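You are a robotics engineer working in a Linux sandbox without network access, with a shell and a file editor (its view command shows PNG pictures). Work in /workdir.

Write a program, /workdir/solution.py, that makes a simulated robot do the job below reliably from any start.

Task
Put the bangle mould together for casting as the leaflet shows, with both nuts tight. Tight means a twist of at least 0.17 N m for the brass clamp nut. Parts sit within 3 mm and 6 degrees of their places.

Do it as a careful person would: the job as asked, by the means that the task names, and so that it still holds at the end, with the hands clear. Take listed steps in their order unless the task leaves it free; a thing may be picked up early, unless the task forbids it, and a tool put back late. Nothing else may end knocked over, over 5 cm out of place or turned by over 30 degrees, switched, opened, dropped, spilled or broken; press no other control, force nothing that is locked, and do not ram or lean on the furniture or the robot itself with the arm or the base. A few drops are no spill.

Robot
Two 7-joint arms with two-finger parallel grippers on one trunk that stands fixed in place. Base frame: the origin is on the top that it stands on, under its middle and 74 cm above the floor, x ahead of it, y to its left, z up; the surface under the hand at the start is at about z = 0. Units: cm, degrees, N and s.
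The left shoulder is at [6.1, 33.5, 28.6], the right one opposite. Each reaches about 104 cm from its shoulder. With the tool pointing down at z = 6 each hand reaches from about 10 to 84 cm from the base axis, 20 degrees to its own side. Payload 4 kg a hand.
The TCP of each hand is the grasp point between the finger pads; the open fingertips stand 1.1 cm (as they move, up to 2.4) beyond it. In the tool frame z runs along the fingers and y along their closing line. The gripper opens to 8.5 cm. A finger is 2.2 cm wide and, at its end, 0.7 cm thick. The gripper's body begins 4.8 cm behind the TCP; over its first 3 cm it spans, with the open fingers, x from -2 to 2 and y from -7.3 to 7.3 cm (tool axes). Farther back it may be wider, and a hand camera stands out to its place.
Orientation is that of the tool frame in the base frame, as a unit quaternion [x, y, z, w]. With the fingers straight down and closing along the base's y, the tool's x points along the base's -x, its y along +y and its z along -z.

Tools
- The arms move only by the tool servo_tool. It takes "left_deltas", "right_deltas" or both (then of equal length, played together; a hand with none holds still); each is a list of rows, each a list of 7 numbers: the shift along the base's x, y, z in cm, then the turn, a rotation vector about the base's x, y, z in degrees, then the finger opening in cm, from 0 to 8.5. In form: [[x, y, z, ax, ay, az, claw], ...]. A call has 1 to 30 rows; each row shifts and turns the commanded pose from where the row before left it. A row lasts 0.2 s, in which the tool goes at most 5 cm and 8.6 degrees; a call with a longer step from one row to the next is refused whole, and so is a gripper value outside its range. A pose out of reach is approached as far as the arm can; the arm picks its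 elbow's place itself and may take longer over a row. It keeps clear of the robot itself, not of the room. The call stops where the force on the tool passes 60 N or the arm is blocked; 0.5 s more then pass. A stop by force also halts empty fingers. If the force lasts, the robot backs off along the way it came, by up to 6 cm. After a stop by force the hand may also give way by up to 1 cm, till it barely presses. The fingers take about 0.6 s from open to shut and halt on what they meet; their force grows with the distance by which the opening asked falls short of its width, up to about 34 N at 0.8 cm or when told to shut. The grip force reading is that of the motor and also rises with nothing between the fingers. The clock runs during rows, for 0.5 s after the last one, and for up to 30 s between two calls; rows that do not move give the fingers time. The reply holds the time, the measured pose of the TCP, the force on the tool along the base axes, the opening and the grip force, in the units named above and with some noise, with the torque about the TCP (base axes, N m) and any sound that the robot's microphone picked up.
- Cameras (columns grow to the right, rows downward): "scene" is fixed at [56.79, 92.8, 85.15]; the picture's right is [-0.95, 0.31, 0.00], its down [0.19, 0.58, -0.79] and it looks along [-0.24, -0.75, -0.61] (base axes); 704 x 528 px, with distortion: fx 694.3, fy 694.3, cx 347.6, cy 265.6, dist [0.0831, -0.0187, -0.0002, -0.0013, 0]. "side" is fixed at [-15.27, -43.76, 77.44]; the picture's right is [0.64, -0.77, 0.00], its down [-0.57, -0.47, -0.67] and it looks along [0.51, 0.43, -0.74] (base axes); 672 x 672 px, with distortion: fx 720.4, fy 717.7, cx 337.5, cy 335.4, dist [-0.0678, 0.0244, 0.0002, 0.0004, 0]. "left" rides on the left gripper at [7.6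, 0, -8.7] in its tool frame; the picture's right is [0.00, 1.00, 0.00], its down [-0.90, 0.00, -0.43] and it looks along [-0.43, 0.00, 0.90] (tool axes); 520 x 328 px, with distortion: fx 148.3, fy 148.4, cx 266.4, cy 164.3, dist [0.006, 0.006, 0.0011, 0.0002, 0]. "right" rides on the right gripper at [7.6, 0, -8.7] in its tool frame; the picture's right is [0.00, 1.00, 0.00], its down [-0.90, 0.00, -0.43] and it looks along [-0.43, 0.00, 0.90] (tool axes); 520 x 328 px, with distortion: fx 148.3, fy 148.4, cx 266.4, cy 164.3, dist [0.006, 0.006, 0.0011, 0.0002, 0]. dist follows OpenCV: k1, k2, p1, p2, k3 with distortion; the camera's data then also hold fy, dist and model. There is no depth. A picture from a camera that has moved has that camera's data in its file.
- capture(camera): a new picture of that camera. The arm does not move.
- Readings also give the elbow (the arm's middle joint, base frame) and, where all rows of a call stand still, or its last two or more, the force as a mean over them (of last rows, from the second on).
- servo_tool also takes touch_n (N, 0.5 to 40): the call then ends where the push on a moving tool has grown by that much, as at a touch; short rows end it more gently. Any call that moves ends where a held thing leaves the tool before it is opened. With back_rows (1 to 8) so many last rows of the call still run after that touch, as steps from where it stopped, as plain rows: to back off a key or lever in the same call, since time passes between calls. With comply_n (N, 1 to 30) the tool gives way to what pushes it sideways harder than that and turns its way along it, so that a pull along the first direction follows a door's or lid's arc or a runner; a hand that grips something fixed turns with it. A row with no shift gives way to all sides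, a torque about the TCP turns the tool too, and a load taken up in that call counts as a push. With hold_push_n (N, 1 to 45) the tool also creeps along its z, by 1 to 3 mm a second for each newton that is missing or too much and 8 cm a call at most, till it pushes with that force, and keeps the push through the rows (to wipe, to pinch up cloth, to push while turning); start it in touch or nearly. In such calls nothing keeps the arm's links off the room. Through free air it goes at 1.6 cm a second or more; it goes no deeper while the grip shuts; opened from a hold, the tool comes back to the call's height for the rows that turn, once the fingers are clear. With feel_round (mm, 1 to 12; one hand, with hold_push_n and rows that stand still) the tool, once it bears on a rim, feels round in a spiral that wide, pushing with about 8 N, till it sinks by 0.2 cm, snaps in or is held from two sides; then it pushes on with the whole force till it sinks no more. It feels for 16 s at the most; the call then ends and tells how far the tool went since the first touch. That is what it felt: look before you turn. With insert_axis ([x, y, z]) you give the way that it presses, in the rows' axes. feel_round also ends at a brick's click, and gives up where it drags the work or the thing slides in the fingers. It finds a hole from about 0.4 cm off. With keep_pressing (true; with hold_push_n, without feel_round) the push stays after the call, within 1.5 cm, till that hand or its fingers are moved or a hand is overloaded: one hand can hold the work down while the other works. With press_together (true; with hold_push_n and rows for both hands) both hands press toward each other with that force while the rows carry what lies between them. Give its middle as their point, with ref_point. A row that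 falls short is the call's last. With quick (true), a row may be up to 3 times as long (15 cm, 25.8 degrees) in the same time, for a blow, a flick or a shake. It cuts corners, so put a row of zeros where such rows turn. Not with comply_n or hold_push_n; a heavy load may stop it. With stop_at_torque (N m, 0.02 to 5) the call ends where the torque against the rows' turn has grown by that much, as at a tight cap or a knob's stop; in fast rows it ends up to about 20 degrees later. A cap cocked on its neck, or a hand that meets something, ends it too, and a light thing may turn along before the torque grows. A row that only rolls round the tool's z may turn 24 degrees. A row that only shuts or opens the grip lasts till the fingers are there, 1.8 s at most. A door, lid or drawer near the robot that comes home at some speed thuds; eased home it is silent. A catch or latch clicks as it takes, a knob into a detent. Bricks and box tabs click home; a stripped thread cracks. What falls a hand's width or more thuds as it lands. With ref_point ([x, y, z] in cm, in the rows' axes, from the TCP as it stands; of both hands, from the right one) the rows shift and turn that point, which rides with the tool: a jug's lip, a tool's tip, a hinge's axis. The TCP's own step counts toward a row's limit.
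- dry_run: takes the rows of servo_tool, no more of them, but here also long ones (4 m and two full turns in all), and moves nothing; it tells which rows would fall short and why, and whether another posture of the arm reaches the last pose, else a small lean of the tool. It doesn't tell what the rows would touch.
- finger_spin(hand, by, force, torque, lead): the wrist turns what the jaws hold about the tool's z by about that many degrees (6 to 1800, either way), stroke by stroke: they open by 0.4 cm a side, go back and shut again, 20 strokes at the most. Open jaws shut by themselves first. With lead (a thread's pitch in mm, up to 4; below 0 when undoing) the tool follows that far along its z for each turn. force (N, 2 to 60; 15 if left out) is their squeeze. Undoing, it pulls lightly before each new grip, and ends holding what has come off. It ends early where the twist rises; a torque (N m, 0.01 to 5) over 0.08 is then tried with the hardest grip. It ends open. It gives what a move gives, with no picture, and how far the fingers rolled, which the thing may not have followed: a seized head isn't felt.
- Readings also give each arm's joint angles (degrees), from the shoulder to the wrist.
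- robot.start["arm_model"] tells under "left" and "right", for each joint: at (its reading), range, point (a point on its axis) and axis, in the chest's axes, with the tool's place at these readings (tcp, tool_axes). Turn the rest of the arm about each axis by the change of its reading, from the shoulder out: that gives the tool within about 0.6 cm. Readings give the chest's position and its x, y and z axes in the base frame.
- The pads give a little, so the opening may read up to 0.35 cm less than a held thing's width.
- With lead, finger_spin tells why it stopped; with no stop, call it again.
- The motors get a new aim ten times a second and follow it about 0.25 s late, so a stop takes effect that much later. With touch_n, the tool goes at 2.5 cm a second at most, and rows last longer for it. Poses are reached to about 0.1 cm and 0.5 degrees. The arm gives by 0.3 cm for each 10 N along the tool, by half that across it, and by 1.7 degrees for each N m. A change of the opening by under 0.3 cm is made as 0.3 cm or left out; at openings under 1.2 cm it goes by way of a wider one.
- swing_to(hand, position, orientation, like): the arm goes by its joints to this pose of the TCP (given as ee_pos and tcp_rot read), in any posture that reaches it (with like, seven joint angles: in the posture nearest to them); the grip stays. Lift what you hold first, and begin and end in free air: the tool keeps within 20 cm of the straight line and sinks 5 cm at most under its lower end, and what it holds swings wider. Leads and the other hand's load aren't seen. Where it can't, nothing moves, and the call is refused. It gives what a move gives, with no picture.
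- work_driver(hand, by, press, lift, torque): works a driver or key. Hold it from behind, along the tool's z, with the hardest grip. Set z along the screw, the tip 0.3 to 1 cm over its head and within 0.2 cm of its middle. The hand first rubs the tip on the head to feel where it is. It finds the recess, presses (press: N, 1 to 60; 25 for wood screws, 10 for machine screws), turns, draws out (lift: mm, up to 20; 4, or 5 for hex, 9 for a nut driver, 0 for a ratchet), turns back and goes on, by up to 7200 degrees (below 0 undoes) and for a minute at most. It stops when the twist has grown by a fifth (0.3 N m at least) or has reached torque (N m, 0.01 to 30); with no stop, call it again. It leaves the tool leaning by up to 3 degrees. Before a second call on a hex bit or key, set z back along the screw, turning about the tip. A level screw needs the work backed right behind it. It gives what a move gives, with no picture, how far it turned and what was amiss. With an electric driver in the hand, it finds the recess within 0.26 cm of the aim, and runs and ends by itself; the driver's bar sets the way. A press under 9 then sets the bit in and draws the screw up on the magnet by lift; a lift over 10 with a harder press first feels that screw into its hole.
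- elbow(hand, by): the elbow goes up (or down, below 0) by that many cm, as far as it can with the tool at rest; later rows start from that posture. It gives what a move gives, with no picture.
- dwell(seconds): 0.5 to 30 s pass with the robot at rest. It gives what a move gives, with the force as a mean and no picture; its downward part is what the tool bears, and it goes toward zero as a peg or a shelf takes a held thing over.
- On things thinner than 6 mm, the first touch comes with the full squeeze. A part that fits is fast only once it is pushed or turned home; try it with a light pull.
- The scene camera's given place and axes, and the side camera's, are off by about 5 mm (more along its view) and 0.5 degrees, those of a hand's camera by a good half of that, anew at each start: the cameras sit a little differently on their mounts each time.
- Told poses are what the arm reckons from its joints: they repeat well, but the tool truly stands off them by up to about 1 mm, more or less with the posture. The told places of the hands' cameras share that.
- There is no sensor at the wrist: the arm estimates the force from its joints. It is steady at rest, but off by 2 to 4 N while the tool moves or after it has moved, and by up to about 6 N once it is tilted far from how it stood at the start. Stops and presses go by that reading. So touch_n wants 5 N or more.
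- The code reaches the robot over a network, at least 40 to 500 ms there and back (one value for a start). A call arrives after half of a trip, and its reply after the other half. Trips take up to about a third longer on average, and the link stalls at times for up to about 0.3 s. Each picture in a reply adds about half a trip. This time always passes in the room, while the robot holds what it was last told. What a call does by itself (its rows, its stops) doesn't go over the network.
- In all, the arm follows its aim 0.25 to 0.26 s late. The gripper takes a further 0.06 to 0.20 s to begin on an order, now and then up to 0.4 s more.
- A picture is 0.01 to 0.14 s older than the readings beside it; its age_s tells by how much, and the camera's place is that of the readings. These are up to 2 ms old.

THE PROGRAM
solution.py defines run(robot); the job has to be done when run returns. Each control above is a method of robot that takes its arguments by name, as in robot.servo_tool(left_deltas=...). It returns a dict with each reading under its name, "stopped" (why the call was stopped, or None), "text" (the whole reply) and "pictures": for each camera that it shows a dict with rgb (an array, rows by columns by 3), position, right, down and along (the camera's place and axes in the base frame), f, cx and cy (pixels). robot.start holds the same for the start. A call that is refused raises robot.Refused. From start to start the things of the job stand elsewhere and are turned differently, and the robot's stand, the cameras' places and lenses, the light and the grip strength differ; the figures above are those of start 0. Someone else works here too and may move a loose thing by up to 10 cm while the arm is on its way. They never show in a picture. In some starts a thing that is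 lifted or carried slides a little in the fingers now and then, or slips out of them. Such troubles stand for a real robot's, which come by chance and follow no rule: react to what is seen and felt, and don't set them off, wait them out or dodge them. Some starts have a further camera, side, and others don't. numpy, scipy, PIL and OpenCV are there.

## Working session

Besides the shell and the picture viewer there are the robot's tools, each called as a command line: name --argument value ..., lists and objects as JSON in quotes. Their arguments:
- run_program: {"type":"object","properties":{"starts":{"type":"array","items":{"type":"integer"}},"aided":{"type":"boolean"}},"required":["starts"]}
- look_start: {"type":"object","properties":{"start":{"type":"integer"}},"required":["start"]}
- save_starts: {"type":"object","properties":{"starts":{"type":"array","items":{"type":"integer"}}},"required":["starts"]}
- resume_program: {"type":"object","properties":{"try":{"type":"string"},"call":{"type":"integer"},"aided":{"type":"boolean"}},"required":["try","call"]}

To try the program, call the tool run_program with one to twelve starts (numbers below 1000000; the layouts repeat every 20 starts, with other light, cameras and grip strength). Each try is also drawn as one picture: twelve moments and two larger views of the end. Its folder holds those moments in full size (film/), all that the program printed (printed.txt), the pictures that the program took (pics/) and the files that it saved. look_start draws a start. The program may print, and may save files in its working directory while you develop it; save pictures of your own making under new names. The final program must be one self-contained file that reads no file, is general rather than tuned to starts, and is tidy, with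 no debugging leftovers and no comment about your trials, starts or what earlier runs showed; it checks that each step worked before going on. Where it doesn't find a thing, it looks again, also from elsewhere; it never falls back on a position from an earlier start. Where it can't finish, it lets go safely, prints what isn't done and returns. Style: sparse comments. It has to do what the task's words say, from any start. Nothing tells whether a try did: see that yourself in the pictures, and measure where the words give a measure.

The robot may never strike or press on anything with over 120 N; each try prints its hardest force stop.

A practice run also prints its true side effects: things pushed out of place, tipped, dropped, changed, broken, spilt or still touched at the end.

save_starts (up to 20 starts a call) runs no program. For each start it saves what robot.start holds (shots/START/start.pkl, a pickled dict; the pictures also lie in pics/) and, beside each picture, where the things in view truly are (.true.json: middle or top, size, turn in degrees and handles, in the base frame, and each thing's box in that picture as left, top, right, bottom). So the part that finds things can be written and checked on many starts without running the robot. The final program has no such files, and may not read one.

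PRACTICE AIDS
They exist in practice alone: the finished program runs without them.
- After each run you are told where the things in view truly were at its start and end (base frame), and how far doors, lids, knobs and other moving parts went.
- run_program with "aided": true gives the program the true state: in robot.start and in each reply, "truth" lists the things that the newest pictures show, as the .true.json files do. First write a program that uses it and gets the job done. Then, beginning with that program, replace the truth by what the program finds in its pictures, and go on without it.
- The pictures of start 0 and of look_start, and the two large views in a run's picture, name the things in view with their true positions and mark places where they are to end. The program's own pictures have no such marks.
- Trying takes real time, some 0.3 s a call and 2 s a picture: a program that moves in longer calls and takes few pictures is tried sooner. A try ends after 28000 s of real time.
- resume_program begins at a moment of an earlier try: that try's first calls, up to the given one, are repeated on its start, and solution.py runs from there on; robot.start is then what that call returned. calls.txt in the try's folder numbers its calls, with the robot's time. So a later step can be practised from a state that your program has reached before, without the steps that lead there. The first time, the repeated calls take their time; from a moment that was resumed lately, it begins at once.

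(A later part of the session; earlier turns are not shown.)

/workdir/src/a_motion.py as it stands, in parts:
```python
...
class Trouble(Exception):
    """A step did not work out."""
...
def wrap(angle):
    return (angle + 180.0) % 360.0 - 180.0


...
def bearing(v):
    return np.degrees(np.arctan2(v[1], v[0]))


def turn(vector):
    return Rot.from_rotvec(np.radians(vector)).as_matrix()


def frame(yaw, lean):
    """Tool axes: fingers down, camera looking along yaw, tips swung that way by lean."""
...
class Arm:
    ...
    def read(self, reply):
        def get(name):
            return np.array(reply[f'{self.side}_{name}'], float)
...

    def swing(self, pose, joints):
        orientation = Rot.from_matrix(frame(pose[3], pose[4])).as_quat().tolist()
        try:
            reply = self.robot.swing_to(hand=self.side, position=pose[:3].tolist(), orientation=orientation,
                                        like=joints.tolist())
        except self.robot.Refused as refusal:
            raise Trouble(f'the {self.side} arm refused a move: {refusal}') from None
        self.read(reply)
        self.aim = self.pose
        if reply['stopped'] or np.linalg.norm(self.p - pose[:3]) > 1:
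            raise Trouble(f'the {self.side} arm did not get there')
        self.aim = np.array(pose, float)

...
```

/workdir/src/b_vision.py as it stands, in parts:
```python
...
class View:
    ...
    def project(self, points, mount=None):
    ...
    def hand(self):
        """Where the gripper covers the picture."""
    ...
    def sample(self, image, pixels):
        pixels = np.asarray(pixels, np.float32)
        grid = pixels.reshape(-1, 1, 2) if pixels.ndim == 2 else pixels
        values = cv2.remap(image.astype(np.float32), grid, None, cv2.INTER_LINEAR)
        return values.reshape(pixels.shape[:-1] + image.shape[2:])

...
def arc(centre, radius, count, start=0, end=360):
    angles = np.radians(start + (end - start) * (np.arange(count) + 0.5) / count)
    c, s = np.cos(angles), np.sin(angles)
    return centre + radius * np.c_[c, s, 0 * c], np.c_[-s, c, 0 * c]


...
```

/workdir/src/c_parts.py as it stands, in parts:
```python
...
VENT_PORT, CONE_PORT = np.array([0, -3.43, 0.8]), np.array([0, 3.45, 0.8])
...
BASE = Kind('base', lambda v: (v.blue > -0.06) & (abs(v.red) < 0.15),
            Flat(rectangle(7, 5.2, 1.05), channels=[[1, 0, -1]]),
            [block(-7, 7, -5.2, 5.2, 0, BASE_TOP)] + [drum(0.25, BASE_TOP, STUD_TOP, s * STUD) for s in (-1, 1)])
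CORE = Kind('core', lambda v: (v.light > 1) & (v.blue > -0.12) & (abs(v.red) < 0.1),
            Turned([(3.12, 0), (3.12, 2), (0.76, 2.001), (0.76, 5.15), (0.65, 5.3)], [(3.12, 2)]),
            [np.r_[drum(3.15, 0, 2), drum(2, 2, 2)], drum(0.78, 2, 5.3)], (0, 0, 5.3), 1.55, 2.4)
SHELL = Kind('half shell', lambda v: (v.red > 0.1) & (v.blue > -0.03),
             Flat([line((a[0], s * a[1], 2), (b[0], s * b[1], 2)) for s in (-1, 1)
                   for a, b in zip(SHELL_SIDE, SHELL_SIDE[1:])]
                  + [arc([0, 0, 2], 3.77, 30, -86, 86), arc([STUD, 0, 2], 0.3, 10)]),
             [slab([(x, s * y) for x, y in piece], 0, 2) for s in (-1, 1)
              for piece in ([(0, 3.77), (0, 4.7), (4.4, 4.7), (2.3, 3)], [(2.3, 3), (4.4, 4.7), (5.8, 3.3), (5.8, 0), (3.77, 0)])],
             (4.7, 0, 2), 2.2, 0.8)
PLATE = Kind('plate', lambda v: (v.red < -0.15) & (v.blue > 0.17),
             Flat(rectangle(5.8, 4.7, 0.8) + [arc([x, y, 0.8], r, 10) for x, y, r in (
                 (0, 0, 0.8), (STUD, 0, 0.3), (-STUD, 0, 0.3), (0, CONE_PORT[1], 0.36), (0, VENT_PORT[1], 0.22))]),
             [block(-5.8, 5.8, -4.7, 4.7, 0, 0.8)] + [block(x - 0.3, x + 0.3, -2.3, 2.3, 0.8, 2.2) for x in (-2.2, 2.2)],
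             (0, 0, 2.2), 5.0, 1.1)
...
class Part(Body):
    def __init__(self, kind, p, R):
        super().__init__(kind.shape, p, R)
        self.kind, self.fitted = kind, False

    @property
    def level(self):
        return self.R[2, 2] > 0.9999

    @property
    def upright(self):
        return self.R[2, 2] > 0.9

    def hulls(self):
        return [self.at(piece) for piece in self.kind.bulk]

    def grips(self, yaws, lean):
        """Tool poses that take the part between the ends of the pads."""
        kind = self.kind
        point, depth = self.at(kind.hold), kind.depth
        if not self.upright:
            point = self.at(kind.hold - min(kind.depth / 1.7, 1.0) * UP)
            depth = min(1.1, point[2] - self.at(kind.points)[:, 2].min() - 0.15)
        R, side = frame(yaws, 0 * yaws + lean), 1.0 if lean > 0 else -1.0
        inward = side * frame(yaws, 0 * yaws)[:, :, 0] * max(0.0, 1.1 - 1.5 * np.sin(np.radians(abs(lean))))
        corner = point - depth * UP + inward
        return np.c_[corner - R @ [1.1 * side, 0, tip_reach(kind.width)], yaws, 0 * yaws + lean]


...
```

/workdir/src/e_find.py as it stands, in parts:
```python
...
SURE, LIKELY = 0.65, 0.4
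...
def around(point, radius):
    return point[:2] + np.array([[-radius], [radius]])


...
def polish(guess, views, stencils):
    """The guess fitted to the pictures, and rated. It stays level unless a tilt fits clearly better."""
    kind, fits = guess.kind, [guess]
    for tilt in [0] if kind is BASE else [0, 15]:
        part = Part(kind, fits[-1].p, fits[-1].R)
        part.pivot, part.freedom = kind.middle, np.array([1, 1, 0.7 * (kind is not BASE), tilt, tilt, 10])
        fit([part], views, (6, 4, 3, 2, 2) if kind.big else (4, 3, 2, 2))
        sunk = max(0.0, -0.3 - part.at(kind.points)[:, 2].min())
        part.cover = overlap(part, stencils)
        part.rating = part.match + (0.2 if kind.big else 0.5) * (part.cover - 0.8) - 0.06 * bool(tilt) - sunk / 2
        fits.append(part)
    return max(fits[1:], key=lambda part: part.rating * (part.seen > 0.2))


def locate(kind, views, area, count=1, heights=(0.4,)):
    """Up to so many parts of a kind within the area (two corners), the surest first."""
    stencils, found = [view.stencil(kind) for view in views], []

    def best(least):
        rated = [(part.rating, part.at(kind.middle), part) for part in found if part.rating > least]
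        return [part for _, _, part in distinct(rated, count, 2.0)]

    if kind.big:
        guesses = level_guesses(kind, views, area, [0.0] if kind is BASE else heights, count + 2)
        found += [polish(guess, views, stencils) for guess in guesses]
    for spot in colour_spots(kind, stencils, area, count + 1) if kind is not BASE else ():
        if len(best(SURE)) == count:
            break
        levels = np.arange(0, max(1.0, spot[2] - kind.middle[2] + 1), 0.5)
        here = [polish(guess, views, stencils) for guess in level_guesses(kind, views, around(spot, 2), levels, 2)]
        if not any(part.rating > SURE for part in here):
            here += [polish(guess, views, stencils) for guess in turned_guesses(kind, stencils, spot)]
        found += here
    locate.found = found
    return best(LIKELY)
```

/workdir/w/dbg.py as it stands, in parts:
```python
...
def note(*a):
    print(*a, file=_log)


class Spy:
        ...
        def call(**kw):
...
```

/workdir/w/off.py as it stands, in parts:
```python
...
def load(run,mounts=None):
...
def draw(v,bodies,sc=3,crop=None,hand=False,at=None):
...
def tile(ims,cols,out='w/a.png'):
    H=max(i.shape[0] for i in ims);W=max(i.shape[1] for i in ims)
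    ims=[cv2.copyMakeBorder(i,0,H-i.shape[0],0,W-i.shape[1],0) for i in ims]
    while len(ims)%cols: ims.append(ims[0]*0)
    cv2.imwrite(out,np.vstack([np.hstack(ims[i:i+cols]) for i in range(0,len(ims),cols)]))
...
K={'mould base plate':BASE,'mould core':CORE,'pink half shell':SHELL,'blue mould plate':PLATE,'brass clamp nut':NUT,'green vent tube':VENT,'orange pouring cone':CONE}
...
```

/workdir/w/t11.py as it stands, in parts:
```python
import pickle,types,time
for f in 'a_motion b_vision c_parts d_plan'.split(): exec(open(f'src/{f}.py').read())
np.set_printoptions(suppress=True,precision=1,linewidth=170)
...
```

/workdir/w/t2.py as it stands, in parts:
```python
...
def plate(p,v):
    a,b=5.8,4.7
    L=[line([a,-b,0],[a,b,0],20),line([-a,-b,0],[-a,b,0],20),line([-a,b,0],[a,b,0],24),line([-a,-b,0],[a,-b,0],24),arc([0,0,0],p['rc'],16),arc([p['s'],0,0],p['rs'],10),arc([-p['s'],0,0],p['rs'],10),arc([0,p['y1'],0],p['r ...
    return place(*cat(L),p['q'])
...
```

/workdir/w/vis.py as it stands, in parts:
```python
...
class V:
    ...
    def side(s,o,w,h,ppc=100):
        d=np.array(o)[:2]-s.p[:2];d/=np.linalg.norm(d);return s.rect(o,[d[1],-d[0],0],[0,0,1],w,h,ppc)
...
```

View /workdir/w/a.png

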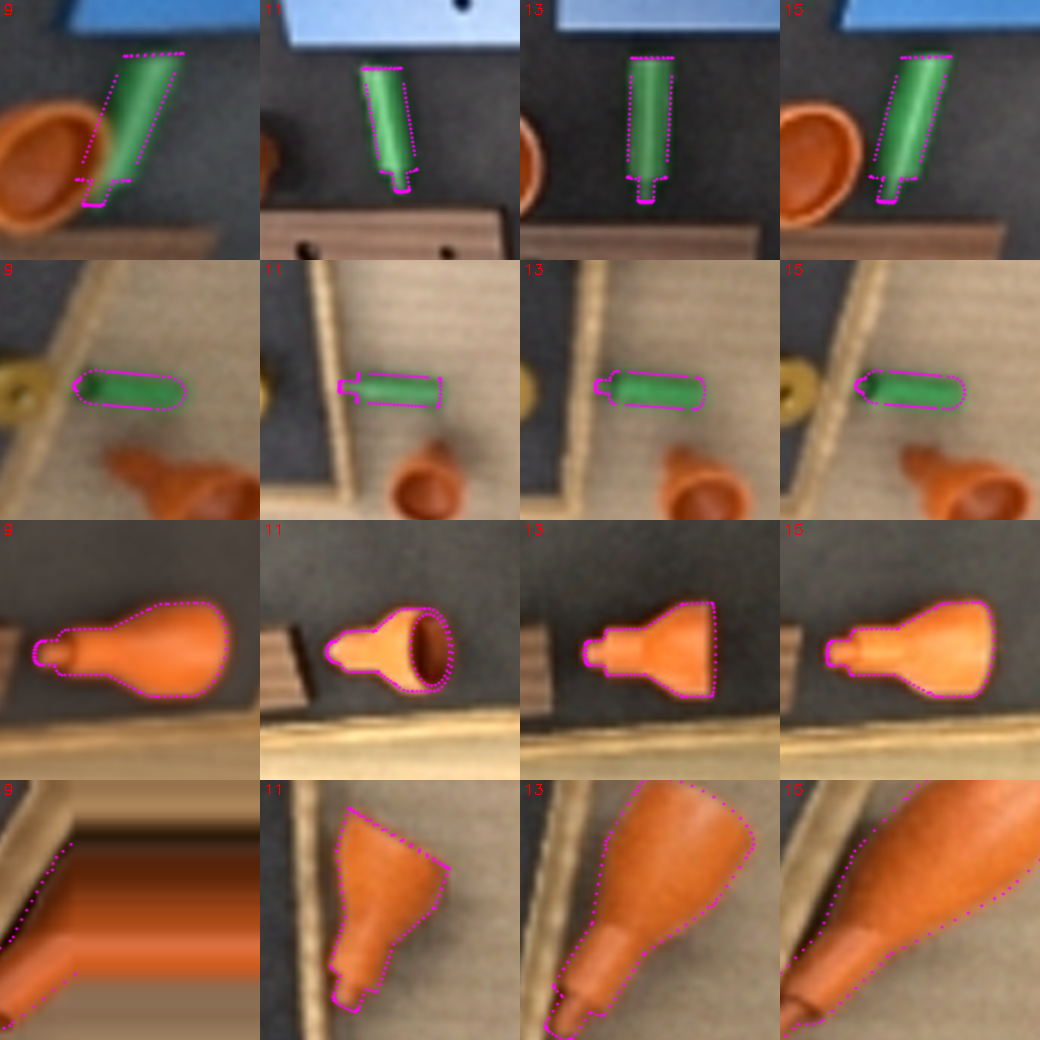

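```bash
cd /workdir && grep -v "servo_tool\|swing_to" runs/010_start7/printed.txt | cut -c1-150 | awk '/capture/{printf "%s%s ", $1, substr($4,2,1); next}{print "\n"$0}' | grep -v '^$' | grep -v "in hand" | head -70
```

```text
[('base', array([37.2, -1.5,  0. ])), ('core', array([29.6 , 21.  ,  0.55])), ('half shell', array([39.8, 29.1,  0.5])), ('half shell', array([39.8, 1
#5l #6r #8r #12r #16r #20r 
calib right [-0.15  0.14  0.29 -0.13 -0.07 -0.02] [ 39.85 -24.98   0.5 ] -90.00442408741489 0.9523077589887659
#24l #28l #32l #36l 
calib left [-0.07  0.09  0.18  0.18  0.05 -0.01] [39.84 12.93  0.5 ] 90.24335020322452 0.9805830092233946
PICK core left [ 29.6   21.     5.91 105.     0.  ] [ 26.67  24.31   0.   138.75   0.    16.94  48.34]
#39l #41l 
   refined [29.6  21.    0.55] [ 0.07  0.06 -0.31] 0.0 0.2552483763250945 1.0
#44l 
   held [-0.02 -0.    5.29] 0.56
#46l #48l 
PLACE core [ 37.21  -1.53   6.49 135.     0.02] [ 47.73  38.62   0.   101.19  -0.    40.21  -2.72]
#51l 
#53l 
   target [37.2 -1.5  0. ] [-0.    0.03  0.  ] -0.06569388588674485 0.9283056713698445 0.7753623188405797
   above [-0.    0.04 -0.   -0.18  0.17]
#55l 
   lowered True [-0.01  0.02 -0.  ]
#57l #59l #61l 
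PICK half shell left [ 39.8   24.4    4.13 180.     0.  ] [ 14.06  32.56   0.   124.55   0.    22.89 -14.06]
#63l #65l 
   refined [39.8 29.1  0.5] [-0.    0.04 -0.05] 0.11401809558360299 0.9668304369137664 0.9427083333333334
#68l 
   held [ 0.   -4.68  3.62] 2.17
#70l #72l 
PLACE half shell [ 38.21  -6.06   5.77 192.71  -0.23] [ 50.47  43.05   0.    92.95   0.3   43.9  -63.38]
#75l 
#77l 
   target [37.2  -1.47  0.  ] [-0.06 -0.02  0.  ] -0.016499409542674925 0.8702124082388004 0.7427536231884058
   above [  -0.05   -0.02   -0.03 -360.06    0.12]
#79l 
   lowered True [-0.01 -0.08  0.88]
#81l #83l #85l 
PICK half shell left [ 39.82  17.63   4.13 180.24   0.  ] [ 24.23  34.07   0.   120.35   0.    25.58 -24.47]
#87l #89l 
   refined [39.84 12.93  0.5 ] [-0.03  0.03 -0.08] -0.026845250850129787 0.8976043366899296 0.9322916666666666
#92l 
   held [-0.01  4.69  3.61] 2.17
#94l #96l 
PLACE half shell [ 36.09   3.08   5.76 192.93  -0.11] [ 44.73  35.89   0.   109.78   0.17  34.27 -57.8 ]
TROUBLE the left arm did not get there
#101l 
  #102 174.6 dwell r {'seconds': 0.5} [29.98, -34.01, 24.97] F [0.4, -0.9, 0.0] T [0.47, -0.06, -0.01] w 8.5 0.2 J [3, -6, 5, 123, 1, 62, 2]
PICK half shell right [ 31.27   2.06   4.73 168.     0.  ] [ 54.03  37.79   0.   108.53   0.01  33.69 -66.04]
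#105r #107r 
   refined [30.3  -2.54  1.1 ] [-0.16 -0.08  0.24] -0.768799283157179 0.5704348411657364 0.9322916666666666
#110r 
   held [0.01 4.69 3.62] 2.27
#112r 
TROUBLE the right arm was stopped: stopped in row 4 (right hand): the held thing left the tool; the commanded pose is now the measured one
#116r 
  #117 197.7 dwell r {'seconds': 0.5} [31.16, 1.95, 13.56] F [1.0, -0.4, -0.7] T [0.13, 0.12, -0.13] w 8.5 0.0 J [55, 28, 1, 104, -1, 48, -66]
PICK half shell right [ 30.58   2.68   4.63 171.     0.  ] [ 55.25  37.99   0.   108.36   0.01  33.66 -64.26]
#119r #121r 
   refined [29.85 -1.96  1.  ] [-0.18 -0.07  0.31] -0.12079887170261827 0.6146382945595379 0.9322916666666666
#124r 
   held [-0.02  4.73  3.6 ] 2.24
#126r #128r 
PLACE half shell [ 36.11   3.1    5.75 192.98   0.12] [ 49.95  39.86   0.   100.43  -0.11  39.81 -36.89]
#131r 
#133r 
   target [37.14 -1.49  0.  ] [ 0.02 -0.03  0.  ] 0.14110149276902462 0.8057928775808891 0.4166666666666667
   above [  -0.05   -0.01   -0.06 -360.02   -0.02]
#135r 
   lowered False [-0.02  0.02  2.3 ]
#137r 
   peck 0 False [ 0.   -0.    2.27]
   peck 1 False [-0.02  0.05  2.25]
   peck 2 False [-0.02  0.1   2.26]
   peck 3 False [-0.01  0.03  2.26]
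```

```bash
cd /workdir && cat > w/t20.py <<'E'
exec(open('w/off.py').read());exec(open('src/e_find.py').read())
arms,V,log=load('010_start7')
for v in V.values(): v.clear=~v.hand()
ims=[]
for calls,kind,at,r,hs in (((39,41),CORE,(29.6,21),12,(.4,)),((63,65),SHELL,(39.8,26),3,(.4,)),((105,107),SHELL,(31,1),12,(.4,)),((119,121),SHELL,(31,1),12,(.4,)),((101,),SHELL,(31,1),15,(.4,)),((116,119,121),SHELL,(31,1),12,(.4,1.4,3.4)),((131,133),BASE,(37,-1),12,(0,))):
    vs=[V[c] for c in calls];t0=time.time();P=locate(kind,vs,around(np.array(at),r),1,hs)
    print(calls,kind.name,f'{time.time()-t0:.1f}s',[(t['centre'],t['yaw'],t['tilt']) for t in vs[-1].truth if K.get(t['name']) is kind])
    for g in sorted(locate.found,key=lambda g:-g.rating)[:3]: print('  ',g.at([2.9,0,1] if kind is SHELL else kind.hold/2),f'{g.yaw:.1f} t{np.degrees(np.arccos(min(1,g.R[2,2]))):.1f} {g.rating:.2f} m{g.match:.2f} c{g.cover:.2f} s{g.seen:.2f}')
    if P: ims+=[draw(v,P,2,390) for v in vs[-2:]]
tile(ims,4)
E
python w/t20.py
```

```text
(39, 41) core 0.6s [([30.2, 14.4, 3.2], -87.0, 0)]
   [30.239 14.372  3.137] -0.0 t0.0 0.81 m0.95 c0.14 s0.84
   [40.314 13.793  2.677] 0.0 t0.0 0.27 m0.42 c0.08 s0.65
   [39.916 28.508  2.906] 0.0 t0.0 0.18 m0.31 c0.14 s1.00
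(63, 65) half shell 0.3s [([39.8, 26.2, 1.5], -90.0, 0), ([39.8, 15.8, 1.5], 90.0, 0)]
   [39.8   26.235  1.455] -89.9 t0.0 0.99 m0.97 c0.92 s0.94
   [37.931 28.007  1.338] -179.2 t0.0 0.40 m0.47 c0.43 s0.84
   [42.312 28.095  0.947] -19.2 t0.0 0.23 m0.31 c0.44 s1.00
(105, 107) half shell 0.5s [([37.7, -4.3, 2.2], -76.0, 0), ([30.9, 0.3, 2.1], 78.0, 12)]
   [37.739 -4.341  2.128] -76.5 t0.0 0.78 m0.77 c0.84 s0.68
   [30.961  0.311  1.958] 77.6 t10.8 0.74 m0.79 c0.81 s0.94
   [29.958 13.038  0.549] -85.0 t0.0 0.11 m0.35 c0.00 s0.88
(119, 121) half shell 0.6s [([37.6, -4.4, 2.2], -75.0, 0), ([30.3, 0.9, 2.0], 81.0, 11)]
   [30.316  0.899  1.949] 81.1 t10.6 0.85 m0.92 c0.74 s0.94
   [37.658 -4.372  2.138] -75.0 t0.0 0.78 m0.82 c0.64 s0.66
   [29.821 12.679  0.73 ] -90.8 t0.0 0.32 m0.48 c0.00 s0.93
(101,) half shell 0.5s [([37.7, -4.3, 2.2], -76.0, 0), ([30.9, 0.3, 2.1], 78.0, 12)]
   [37.741 -4.281  2.182] -76.3 t0.0 0.92 m0.91 c0.85 s1.00
   [30.922  0.263  1.923] 77.7 t11.3 0.90 m0.95 c0.85 s1.00
   [30.462 12.523  0.899] -82.3 t0.0 0.23 m0.39 c0.00 s1.00
(116, 119, 121) half shell 1.1s [([37.6, -4.4, 2.2], -75.0, 0), ([30.3, 0.9, 2.0], 81.0, 11)]
   [30.32   0.901  1.937] 81.1 t10.7 0.89 m0.93 c0.90 s0.96
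   [37.666 -4.362  2.147] -74.9 t0.0 0.80 m0.81 c0.72 s0.77
   [29.868 13.194  0.742] -90.0 t0.0 0.24 m0.40 c0.00 s0.89
(131, 133) base 0.3s [([37.2, -1.5, 2.5], 103.0, 0)]
   [37.139 -1.525  0.   ] 102.9 t0.0 0.44 m0.50 c0.51 s0.93
   [34.984 -0.187  0.   ] 12.9 t0.0 0.31 m0.37 c0.51 s0.88
   [36.288  2.209  0.   ] 102.9 t0.0 0.16 m0.23 c0.44 s0.91
```

View /workdir/w/a.png

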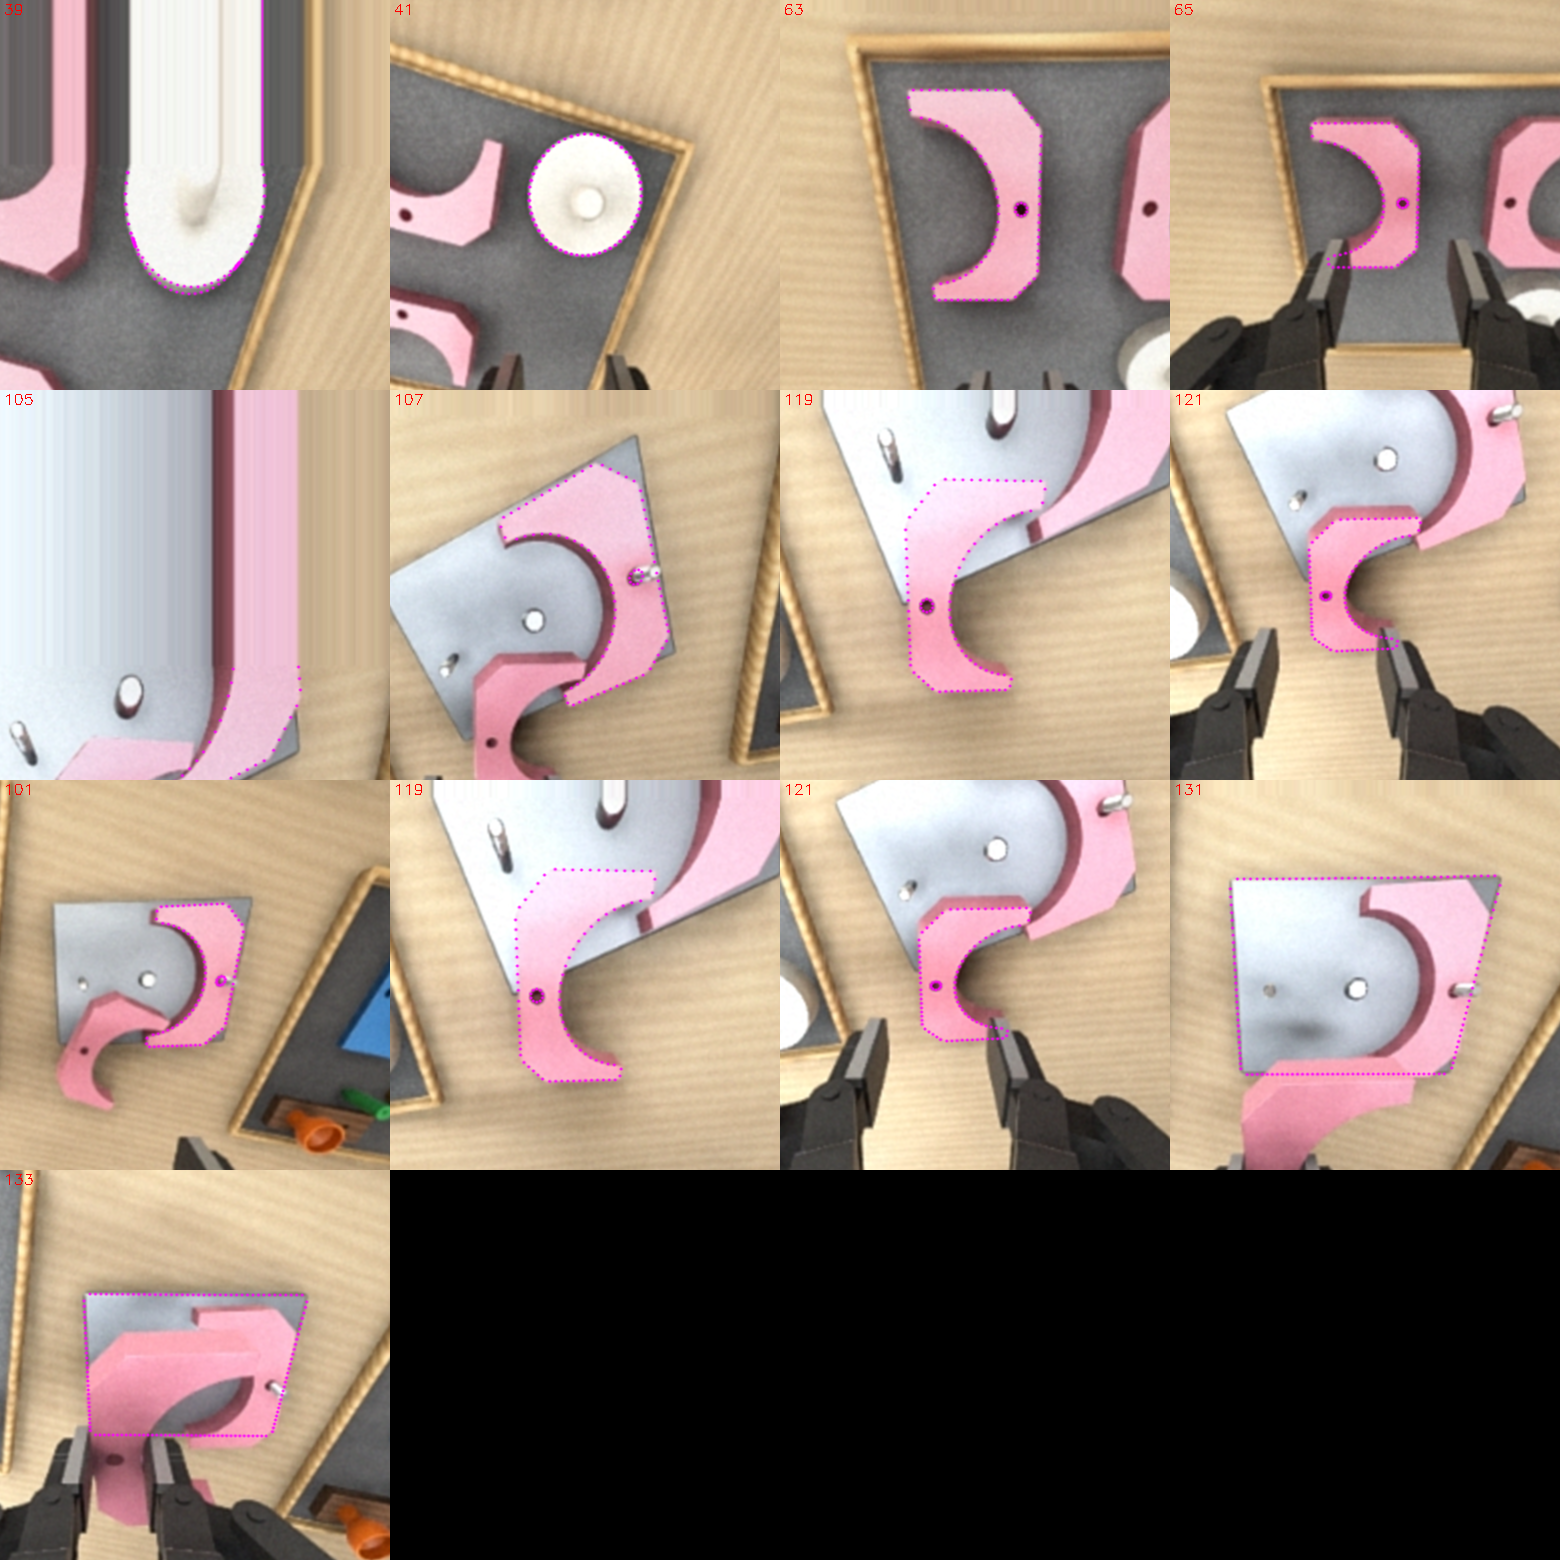

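```bash
cd /workdir && for r in 009_start7 010_start7 013_start7; do echo $r; grep -a "in hand\|^PICK\|SLID\|lowered\|TROUBLE" runs/$r/printed.txt | cut -c1-110 | sed 's/\(0\.[0-9][0-9]\)[0-9]*/\1/g'; done
```

```text
009_start7
PICK core left [ 29.6   21.     5.91 105.     0.  ] [ 26.67  24.31   0.   138.75   0.    16.94  48.34]
   in hand [-0.13 -0.01  0.18] [-0.   -0.19  0.  ] 0.92 0.68
   in hand [-0.16 -0.03  0.22] [ 0.44 -0.41  0.  ] 0.88 0.66
   in hand [-0.17 -0.03  0.81] [ 0.5  -0.74  0.  ] 0.90 0.66
   lowered False [-0.   -0.02  0.66]
TROUBLE the left arm was stopped: it fell short
010_start7
PICK core left [ 29.6   21.     5.91 105.     0.  ] [ 26.67  24.31   0.   138.75   0.    16.94  48.34]
   in hand [ 0.09 -0.02 -0.17] [0.21 1.15 0.  ] 0.37 0.67
   in hand [ 0.16 -0.04  0.07] [ 0.33  1.23 -0.  ] 0.32 0.67
   in hand [-0.49 -0.03  0.2 ] [ 0.39 -3.35 -0.  ] 0.33 0.68
   lowered True [-0.01  0.02 -0.  ]
PICK half shell left [ 39.8   24.4    4.13 180.     0.  ] [ 14.06  32.56   0.   124.55   0.    22.89 -14.06]
   in hand [-0.03 -0.02  0.  ] [ 0.   -0.16  0.15] 0.85 0.52
   in hand [-0.07 -0.03  0.07] [-0.04 -0.42  0.03] 0.86 0.52
   in hand [-0.01 -0.02  0.  ] [-0.06  0.19  0.23] 0.85 0.52
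   lowered True [-0.01 -0.08  0.88]
PICK half shell left [ 39.82  17.63   4.13 180.24   0.  ] [ 24.23  34.07   0.   120.35   0.    25.58 -24.47]
   in hand [0.   0.02 0.06] [ 0.13 -0.02 -0.24] 0.85 0.53
TROUBLE the left arm did not get there
PICK half shell right [ 31.27   2.06   4.73 168.     0.  ] [ 54.03  37.79   0.   108.53   0.01  33.69 -66.04]
TROUBLE the right arm was stopped: stopped in row 4 (right hand): the held thing left the tool; the commanded 
PICK half shell right [ 30.58   2.68   4.63 171.     0.  ] [ 55.25  37.99   0.   108.36   0.01  33.66 -64.26]
   in hand [-0.04  0.06 -0.05] [ 0.08  4.09 -1.08] 0.70 0.54
   in hand [-0.03  0.   -0.15] [-0.07  3.74 -0.42] 0.67 0.52
   in hand [-0.08  0.08 -0.  ] [ 0.22  3.64 -0.74] 0.66 0.54
   lowered False [-0.02  0.02  2.3 ]
PICK plate right [ 39.85 -24.98   3.72 180.     0.  ] [ 13.09  33.15   0.   124.86   0.01  21.99 -13.12]
   in hand [ 0.16  0.01 -0.05] [-0.04 -1.31 -0.1 ] 0.84 0.74
   in hand [ 0.14  0.02 -0.01] [-0.08 -1.1  -0.03] 0.84 0.73
   in hand [0.14 0.01 0.  ] [ 0.06 -1.11 -0.03] 0.82 0.73
   lowered True [-0.01  0.01  0.01]
PICK nut right [ 31.9  -27.     4.53 240.     0.  ] [ 12.74  27.14   0.   139.28   0.03  13.59  47.23]
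   in hand [ 0.14  0.02 -0.25] [ 0.28 -2.06  0.  ] 0.78 0.59
   in hand [ 0.07  0.04 -0.06] [ 0.11 -1.05 -0.  ] 0.78 0.60
   in hand [ 0.07  0.03 -0.17] [ 0.28 -2.41 -0.  ] 0.85 0.60
   lowered False [-0.   -0.02  0.63]
013_start7
PICK vent tube right [ 31.3  -22.4    5.26 150.     0.  ] [ 22.44  26.13   0.   137.44   0.02  16.43 -52.47]
   in hand [-0.03 -0.02  0.03] [ 0.17 -0.17 -0.  ] 0.95 0.29
   in hand [-0.07 -0.01  0.05] [ 0.12 -0.4  -0.  ] 0.92 0.29
   in hand [-0.09 -0.01  0.07] [ 0.11 -0.56 -0.  ] 0.92 0.29
   lowered True [-0.   -0.02 -0.  ]
PICK pouring cone right [ 28.3  -18.5    6.18 255.     0.  ] [ 32.73  23.85   0.   138.41   0.02  17.74  42.25
   in hand [ 0.06  0.01 -0.03] [ 0.11 -0.35 -0.  ] 0.81 0.60
   in hand [-0.04 -0.01  0.07] [ 0.18 -0.58  0.  ] 0.77 0.60
   in hand [-0.01  0.02  0.03] [-0.05 -0.53 -0.  ] 0.74 0.59
   lowered True [-0.03  0.    0.05]
```

```bash
cd /workdir && cat runs/0{06,07,08,09,10,11,12,13}*/printed.txt | grep -a -o "stopped in row.*\|The fingers.*\|fingers rolled.*\|stopped:.*\|sound.*" | sed 's/[0-9.]\+/N/g' | cut -c1-330 | sort | uniq -c | sort -rn | head -20; python - <<'E'
import pickle
log=pickle.load(open('/workdir/runs/011_start7/log.pkl','rb'))
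for n,kw,o in log:
    if n=='finger_spin': print(kw,{k:v for k,v in o.items() if k in('stopped','fingers rolled','right_ee_pos','right_gripper_width','t') or not k.startswith(('left','right','text','pic','chest','truth'))})
log=pickle.load(open('/workdir/runs/010_start7/log.pkl','rb'))
print({o['stopped'] for n,kw,o in log if 'stopped' in o})
E
cat w/x7.py | sed -n '/def run/,$p'
```

```text
     12 stopped in row N (right hand): the force on the tool changed by as much as was asked; the commanded pose now lies on the row's line, as far along as the tool got
      7 fingers rolled: N strokes: N
      6 fingers rolled: N strokes: N stopped: the twist at the wrist rose to the torque asked for
      2 stopped: {stopped}')
      2 stopped: it fell short
      1 stopped: stopped in row N (right hand): the held thing left the tool; the commanded pose is now the measured one
      1 stopped: stopped in row N (left hand): the held thing left the tool; the commanded pose is now the measured one
      1 stopped in row N (right hand): the held thing left the tool; the commanded pose is now the measured one
      1 stopped in row N (right hand)', 'pictures', 'arm_model']
      1 stopped in row N (left hand): the held thing left the tool; the commanded pose is now the measured one
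      1 stopped in row N (left hand): the force on the tool changed by as much as was asked; the commanded pose now lies on the row's line, as far along as the tool got
{'hand': 'right', 'by': 1800, 'force': 20, 'torque': 0.22, 'lead': 0.8} {'stopped': None, 't': 359.1, 'right_ee_pos': [36.13, 3.37, 8.39], 'right_gripper_width': 3.81, 'fingers rolled': 980.0, 'strokes': 6}
{'hand': 'right', 'by': 1800, 'force': 20, 'torque': 0.22, 'lead': 0.8} {'stopped': None, 't': 431.0, 'right_ee_pos': [36.11, 3.36, 8.08], 'right_gripper_width': 3.71, 'fingers rolled': 900.0, 'strokes': 6}
{'hand': 'right', 'by': 1800, 'force': 20, 'torque': 0.22, 'lead': 0.8} {'stopped': 'the twist at the wrist rose to the torque asked for', 't': 469.5, 'right_ee_pos': [36.12, 3.35, 7.9], 'right_gripper_width': 3.53, 'fingers rolled': 310.0, 'strokes': 4}
{None, 'stopped in row 4 (right hand): the held thing left the tool; the commanded pose is now the measured one', "stopped in row 7 (right hand): the force on the tool changed by as much as was asked; the commanded pose now lies on the row's line, as far along as the tool got", "stopped in row 4 (right hand): the force on the tool changed by as much as was asked; the commanded pose now lies on the row's line, as far along as the tool got", "stopped in row 12 (right hand): the force on the tool changed by as much as was asked; the commanded pose now lies on the row's line, as far along as the tool got", "stopped in row 5 (right hand): the force on the tool changed by as much as was asked; the commanded pose now lies on the row's line, as far along as the tool got", 'stopped (left hand): the held thing left the tool; the commanded pose is now the measured one'}
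def run(robot):
    J = Job(robot); L, R = J.arms; J.front = 47
    R.mount = np.array([-0.15,0.14,0.29,-0.13,-0.07,-0.02]); R.calibrated = True
    R.grip(4); R.go(raised(R.aim, 6))
    P = lambda k, p, y: Part(k, p, turn([0, 0, y]))
    plate = P(PLATE, [37.24, -1.44, 3.2], -77); plate.fitted = True
    nut = P(NUT, [36.1, 3.3, 4.6], 0); nut.fitted = True
    base = P(BASE, [37.2, -1.5, 0], 103)
    vent, cone = P(VENT, [31.3, -22.4, .5], 0), P(CONE, [28.3, -18.5, 1], 0)
    J.parts = [base, plate, nut, vent, cone]
    def tell():
        robot.capture(camera='right'); o = robot.dwell(seconds=.5)
        print('TRUE', [(t['name'][-9:], t['centre'], t['yaw'], t['tilt']) for t in o['truth'] if t['name'] in ('green vent tube', 'orange pouring cone', 'blue mould plate')])
    for part, seat in ((vent, Seat(plate, VENT_PORT - .72 * UP, 0, 4)), (cone, Seat(plate, CONE_PORT - .74 * UP, 0, 4))):
        arm, seat = J.pick(part, [seat])
        home = J.place(arm, seat); tell()
        for f in (7, 15):
            arm.lower(raised(arm.aim, -.6), .1, f); print('   push', arm.p - home[:3]); tell()
        arm.lower(raised(arm.aim, .5), .1, 5); print('   pull', arm.p - home[:3]); tell()
        arm.lower(raised(arm.aim, -1), .1, 10); print('   push', arm.p - home[:3]); tell()
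        J.release(arm, seat); tell()
```

```bash
cd /workdir && grep -a "push\|pull\|TRUE\|lowered" runs/013_start7/printed.txt | cut -c1-170; grep -a -B1 "lowered False" runs/010_start7/printed.txt | cut -c1-140
```

```text
   lowered True [-0.   -0.02 -0.  ]
TRUE [('uld plate', [37.2, -1.5, 4.3], -77.0, 0), ('ring cone', [28.3, -18.5, 3.1], -90.0, 0), ('vent tube', [33.8, -2.2, 5.3], 57.0, 0)]
   push [ 0.02  0.02 -0.03]
TRUE [('uld plate', [37.2, -1.5, 4.3], -77.0, 0), ('ring cone', [28.3, -18.5, 3.1], -90.0, 0), ('vent tube', [33.9, -2.2, 5.3], 57.0, 0)]
   push [ 0.03  0.03 -0.03]
TRUE [('uld plate', [37.2, -1.5, 4.3], -77.0, 0), ('ring cone', [28.3, -18.5, 3.1], -90.0, 0), ('vent tube', [33.9, -2.2, 5.3], 57.0, 0)]
   pull [-0.    0.01 -0.03]
TRUE [('uld plate', [37.2, -1.5, 4.3], -77.0, 0), ('ring cone', [28.3, -18.5, 3.1], -90.0, 0), ('vent tube', [33.8, -2.2, 5.3], 57.0, 0)]
   push [-0.01 -0.   -0.03]
TRUE [('uld plate', [37.2, -1.5, 4.3], -77.0, 0), ('ring cone', [28.3, -18.5, 3.1], -90.0, 0), ('vent tube', [33.8, -2.2, 5.3], 57.0, 0)]
TRUE [('uld plate', [37.2, -1.5, 4.3], -77.0, 0), ('ring cone', [28.3, -18.5, 3.1], -90.0, 0), ('vent tube', [33.8, -2.2, 5.3], 57.0, 0)]
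   lowered True [-0.03  0.    0.05]
TRUE [('uld plate', [37.2, -1.4, 4.3], -77.0, 0), ('ring cone', [40.6, -0.7, 5.4], -60.0, 0), ('vent tube', [33.8, -2.2, 5.3], 57.0, 0)]
   push [-0.01  0.02  0.05]
TRUE [('uld plate', [37.2, -1.4, 4.3], -77.0, 0), ('ring cone', [40.6, -0.6, 5.4], -60.0, 0), ('vent tube', [33.8, -2.2, 5.3], 57.0, 0)]
   push [0.01 0.03 0.04]
TRUE [('uld plate', [37.2, -1.4, 4.3], -77.0, 0), ('ring cone', [40.6, -0.6, 5.4], -60.0, 0), ('vent tube', [33.8, -2.2, 5.3], 57.0, 0)]
   pull [-0.02  0.01  0.04]
TRUE [('uld plate', [37.2, -1.4, 4.3], -77.0, 0), ('ring cone', [40.6, -0.7, 5.4], -60.0, 0), ('vent tube', [33.8, -2.2, 5.3], 57.0, 0)]
   push [-0.03  0.01  0.05]
TRUE [('uld plate', [37.2, -1.4, 4.3], -77.0, 0), ('ring cone', [40.6, -0.7, 5.4], -60.0, 0), ('vent tube', [33.8, -2.2, 5.3], 57.0, 0)]
TRUE [('uld plate', [37.2, -1.4, 4.3], -77.0, 0), ('ring cone', [40.6, -0.7, 5.4], -60.0, 0), ('vent tube', [33.8, -2.2, 5.3], 57.0, 0)]
  #136 218.5 servo_tool r {'touch_n': 7} [36.11, 3.08, 7.1] F [1.8, -0.6, 1.9] T [0.21, 0.05, 0.1] w 2.24 32.6 J [50, 38, 0, 100, 0, 42, -37
   lowered False [-0.02  0.02  2.3 ]
--
  #202 295.0 servo_tool r {'touch_n': 7} [36.13, 3.32, 8.62] F [0.6, -0.6, 1.8] T [0.13, 0.16, 0.05] w 2.48 33.8 J [50, 37, -1, 99, 0, 44, 5
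   lowered False [-0.   -0.02  0.63]
```

```bash
cd /workdir && python - <<'E'
s=open('src/a_motion.py').read()
i=s.index("    def swing(self, pose, joints):")
s=s[:i]+'''    def call(self, control, **arguments):
        """Use a control of the robot; gives the reason if it was stopped."""
        try:
            return self.read(getattr(self.robot, control)(**arguments))['stopped']
        except self.robot.Refused as refusal:
            raise Trouble(f'the {self.side} arm refused: {refusal}') from None

    def halt(self, why):
        self.aim = self.pose
        raise Trouble(f'the {self.side} arm: {why}')

    def swing(self, pose, joints):
        orientation = Rot.from_matrix(frame(pose[3], pose[4])).as_quat().tolist()
        stopped = self.call('swing_to', hand=self.side, position=pose[:3].tolist(), orientation=orientation,
                            like=joints.tolist())
        if stopped or np.linalg.norm(self.p - pose[:3]) > 1:
            self.halt(stopped or 'fell short')
        self.aim = np.array(pose, float)

    def play(self, rows, **options):
        """Run the rows; tells whether they ended at a touch."""
        for first in range(0, len(rows), 30):
            chunk = np.array(rows[first:first + 30], float).tolist()
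            stopped = self.call('servo_tool', **{f'{self.side}_deltas': chunk}, **options)
            if stopped and (not options or 'measured' in stopped):
                self.halt(stopped)
            if stopped:
                return True
        return False

    def still(self, count):
        return [[0, 0, 0, 0, 0, 0, self.claw]] * count

    def go(self, pose, step=3.5, **options):
        """Go straight from the commanded pose to this one; tells whether that ended at a touch."""
        span = np.r_[pose[:3] - self.aim[:3], wrap(pose[3:] - self.aim[3:])]
        count = int(max(np.linalg.norm(span[:3]) / step, np.linalg.norm(span[3:]) / 7)) + 1
        frames = frame(*np.linspace(self.aim[3:], self.aim[3:] + span[3:], count + 1).T)
        frames[0] = self.R if self.aim is self.pose else frames[0]
        turns = Rot.from_matrix(frames[1:] @ frames[:-1].transpose(0, 2, 1)).as_rotvec(degrees=True)
        if self.play([[*span[:3] / count, *by, self.claw] for by in turns] + self.still(1), **options):
            self.aim = self.aim + span * ((self.p - self.aim[:3]) @ span[:3]) / max(span[:3] @ span[:3], 1e-6)
            return True
        if np.linalg.norm(self.p - pose[:3]) > 0.8:
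            self.halt('fell short')
        self.aim = np.array(pose, float)
        return False

    def lower(self, pose, step):
        """Go down to the pose, or till something bears the tool; gives the height left to go."""
        if self.go(pose, step, touch_n=7) and self.go(pose, step, touch_n=10):
            return self.p[2] - pose[2]
        return 0.0

    def grip(self, opening):
        self.claw = float(np.clip(opening, 0, 8.5))
        self.play(self.still(3))

    def holds(self, width):
        return self.squeeze > 6 and -0.4 < self.opening - width < 0.6
'''
open('src/a_motion.py','w').write(s)

s=open('src/e_find.py').read()
s=s.replace('''        fits.append(part)
    return max(fits[1:], key=lambda part: part.rating * (part.seen > 0.2))''','''        part.rating *= part.seen > 0.15
        fits.append(part)
    return max(fits[1:], key=lambda part: part.rating)''')
s=s.replace('''def locate(kind, views, area, count=1, heights=(0.4,)):
    """Up to so many parts of a kind within the area (two corners), the surest first."""
''','''def face_ports(plate, views):
    """Turn the plate's frame round if the larger, darker port lies on the wrong side."""
    def shade(port):
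        hole = np.concatenate([arc(port, radius, 12)[0] for radius in (0.15, 0.27, 0.36)])
        pixels = [view.project(plate.at(np.r_[hole, arc(port, 0.75, 12)[0]])) for view in views]
        blues = np.array([view.sample(view.rgb[..., 2], at) for view, at in zip(views, pixels)])
        seen = np.array([view.sample(view.clear, at).min() > 0.99 for view, at in zip(views, pixels)])
        return blues[:, :len(hole)].mean(1) / np.maximum(np.median(blues[:, len(hole):], 1), 1), seen

    (large, seen), (small, also_seen) = shade(CONE_PORT), shade(VENT_PORT)
    note('   ports', large, small, seen & also_seen)
    if (large - small)[seen & also_seen].sum() > 0:
        plate.R = plate.R @ turn([0, 0, 180])


def locate(kind, views, area, heights, count=1):
    """Up to so many parts of a kind within the area (two corners), the surest first."""
''')
s=s.replace('''    locate.found = found
    return best(LIKELY)''','''    note('   locate', kind.name, *[f'{g.at(kind.middle)} t{np.degrees(np.arccos(min(1, g.R[2, 2]))):.0f} y{g.yaw if g.upright else bearing(g.R[:, 2]):.1f} r{g.rating:.2f} m{g.match:.2f} c{g.cover:.2f};' for g in sorted(found, key=lambda g: -g.rating)[:count + 1]])
    for part in best(LIKELY) if kind is PLATE else ():
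        face_ports(part, views)
    return best(LIKELY)''')
open('src/e_find.py','w').write(s)

s=open('src/c_parts.py').read()
s=s.replace("(4.7, 0, 2), 2.2, 0.8)","(4.7, 0, 2), 2.2, 1.15)")
s=s.replace("        self.kind, self.fitted = kind, False\n","        self.kind, self.fitted = kind, kind is BASE\n")
s=s.replace('''    def hulls(self):
''','''    @property
    def middle(self):
        return self.at(self.kind.middle)

    @property
    def heights(self):
        return self.at(self.kind.points)[:, 2]

    def hulls(self):
''')
s=s.replace("point[2] - self.at(kind.points)[:, 2].min() - 0.15","point[2] - self.heights.min() - 0.15")
open('src/c_parts.py','w').write(s)
for f in('e_find',):
    s=open(f'src/{f}.py').read()
    s=s.replace("part.at(kind.points)[:, 2].min()","part.heights.min()").replace("(part.rating, part.at(kind.middle), part)","(part.rating, part.middle, part)")
    open(f'src/{f}.py','w').write(s)
E
sed -n '/def look/,$p' src/d_plan.py | head -5; grep -n "held_p\|held_R\|\.load" src/*.py
```

```text
    def look(self, arm):
        return View(arm, self.robot.capture(camera=arm.side)['pictures'][arm.side])

    def plan(self, part, seats, arms):
        """The hand, grip and seat that serve best for carrying the part to one of the seats."""
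src/a_motion.py:76:        self.claw, self.load = 8.5, None
src/c_parts.py:105:def carrying(held_p, held_R, place, yaws):
src/c_parts.py:107:    leans = 0 * yaws + np.degrees(np.arctan2(-held_R[0, 2], -held_R[2, 2]))
src/c_parts.py:108:    return np.c_[place - frame(yaws, leans) @ held_p, yaws, leans]
src/c_parts.py:111:def yaw_for(held_R, part_yaw):
src/c_parts.py:113:    lean = np.degrees(np.arctan2(-held_R[0, 2], -held_R[2, 2]))
src/c_parts.py:114:    return part_yaw - bearing((frame(0.0, lean) @ held_R)[:, 0])
src/d_plan.py:45:        near = [part.at(part.kind.points) for part in self.parts if part is not skip and part is not arm.load]
src/d_plan.py:69:        load = None if arm.load is None else arm.held_p + arm.load.kind.points @ arm.held_R.T
src/d_plan.py:116:                    held_p, held_R = (part.p - grip[:3]) @ R, R.T @ part.R
src/d_plan.py:118:                        total = cost + slant + self.landing(arm, part, held_p, held_R, seat)[0]
src/d_plan.py:125:    def landing(self, arm, part, held_p, held_R, seat):
src/d_plan.py:126:        yaws = np.arange(0, 360, 15.0) if part.kind.round else np.array([yaw_for(held_R, seat.yaw)])
src/d_plan.py:127:        poses = carrying(held_p, held_R, seat.p + seat.short * UP, yaws)
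```

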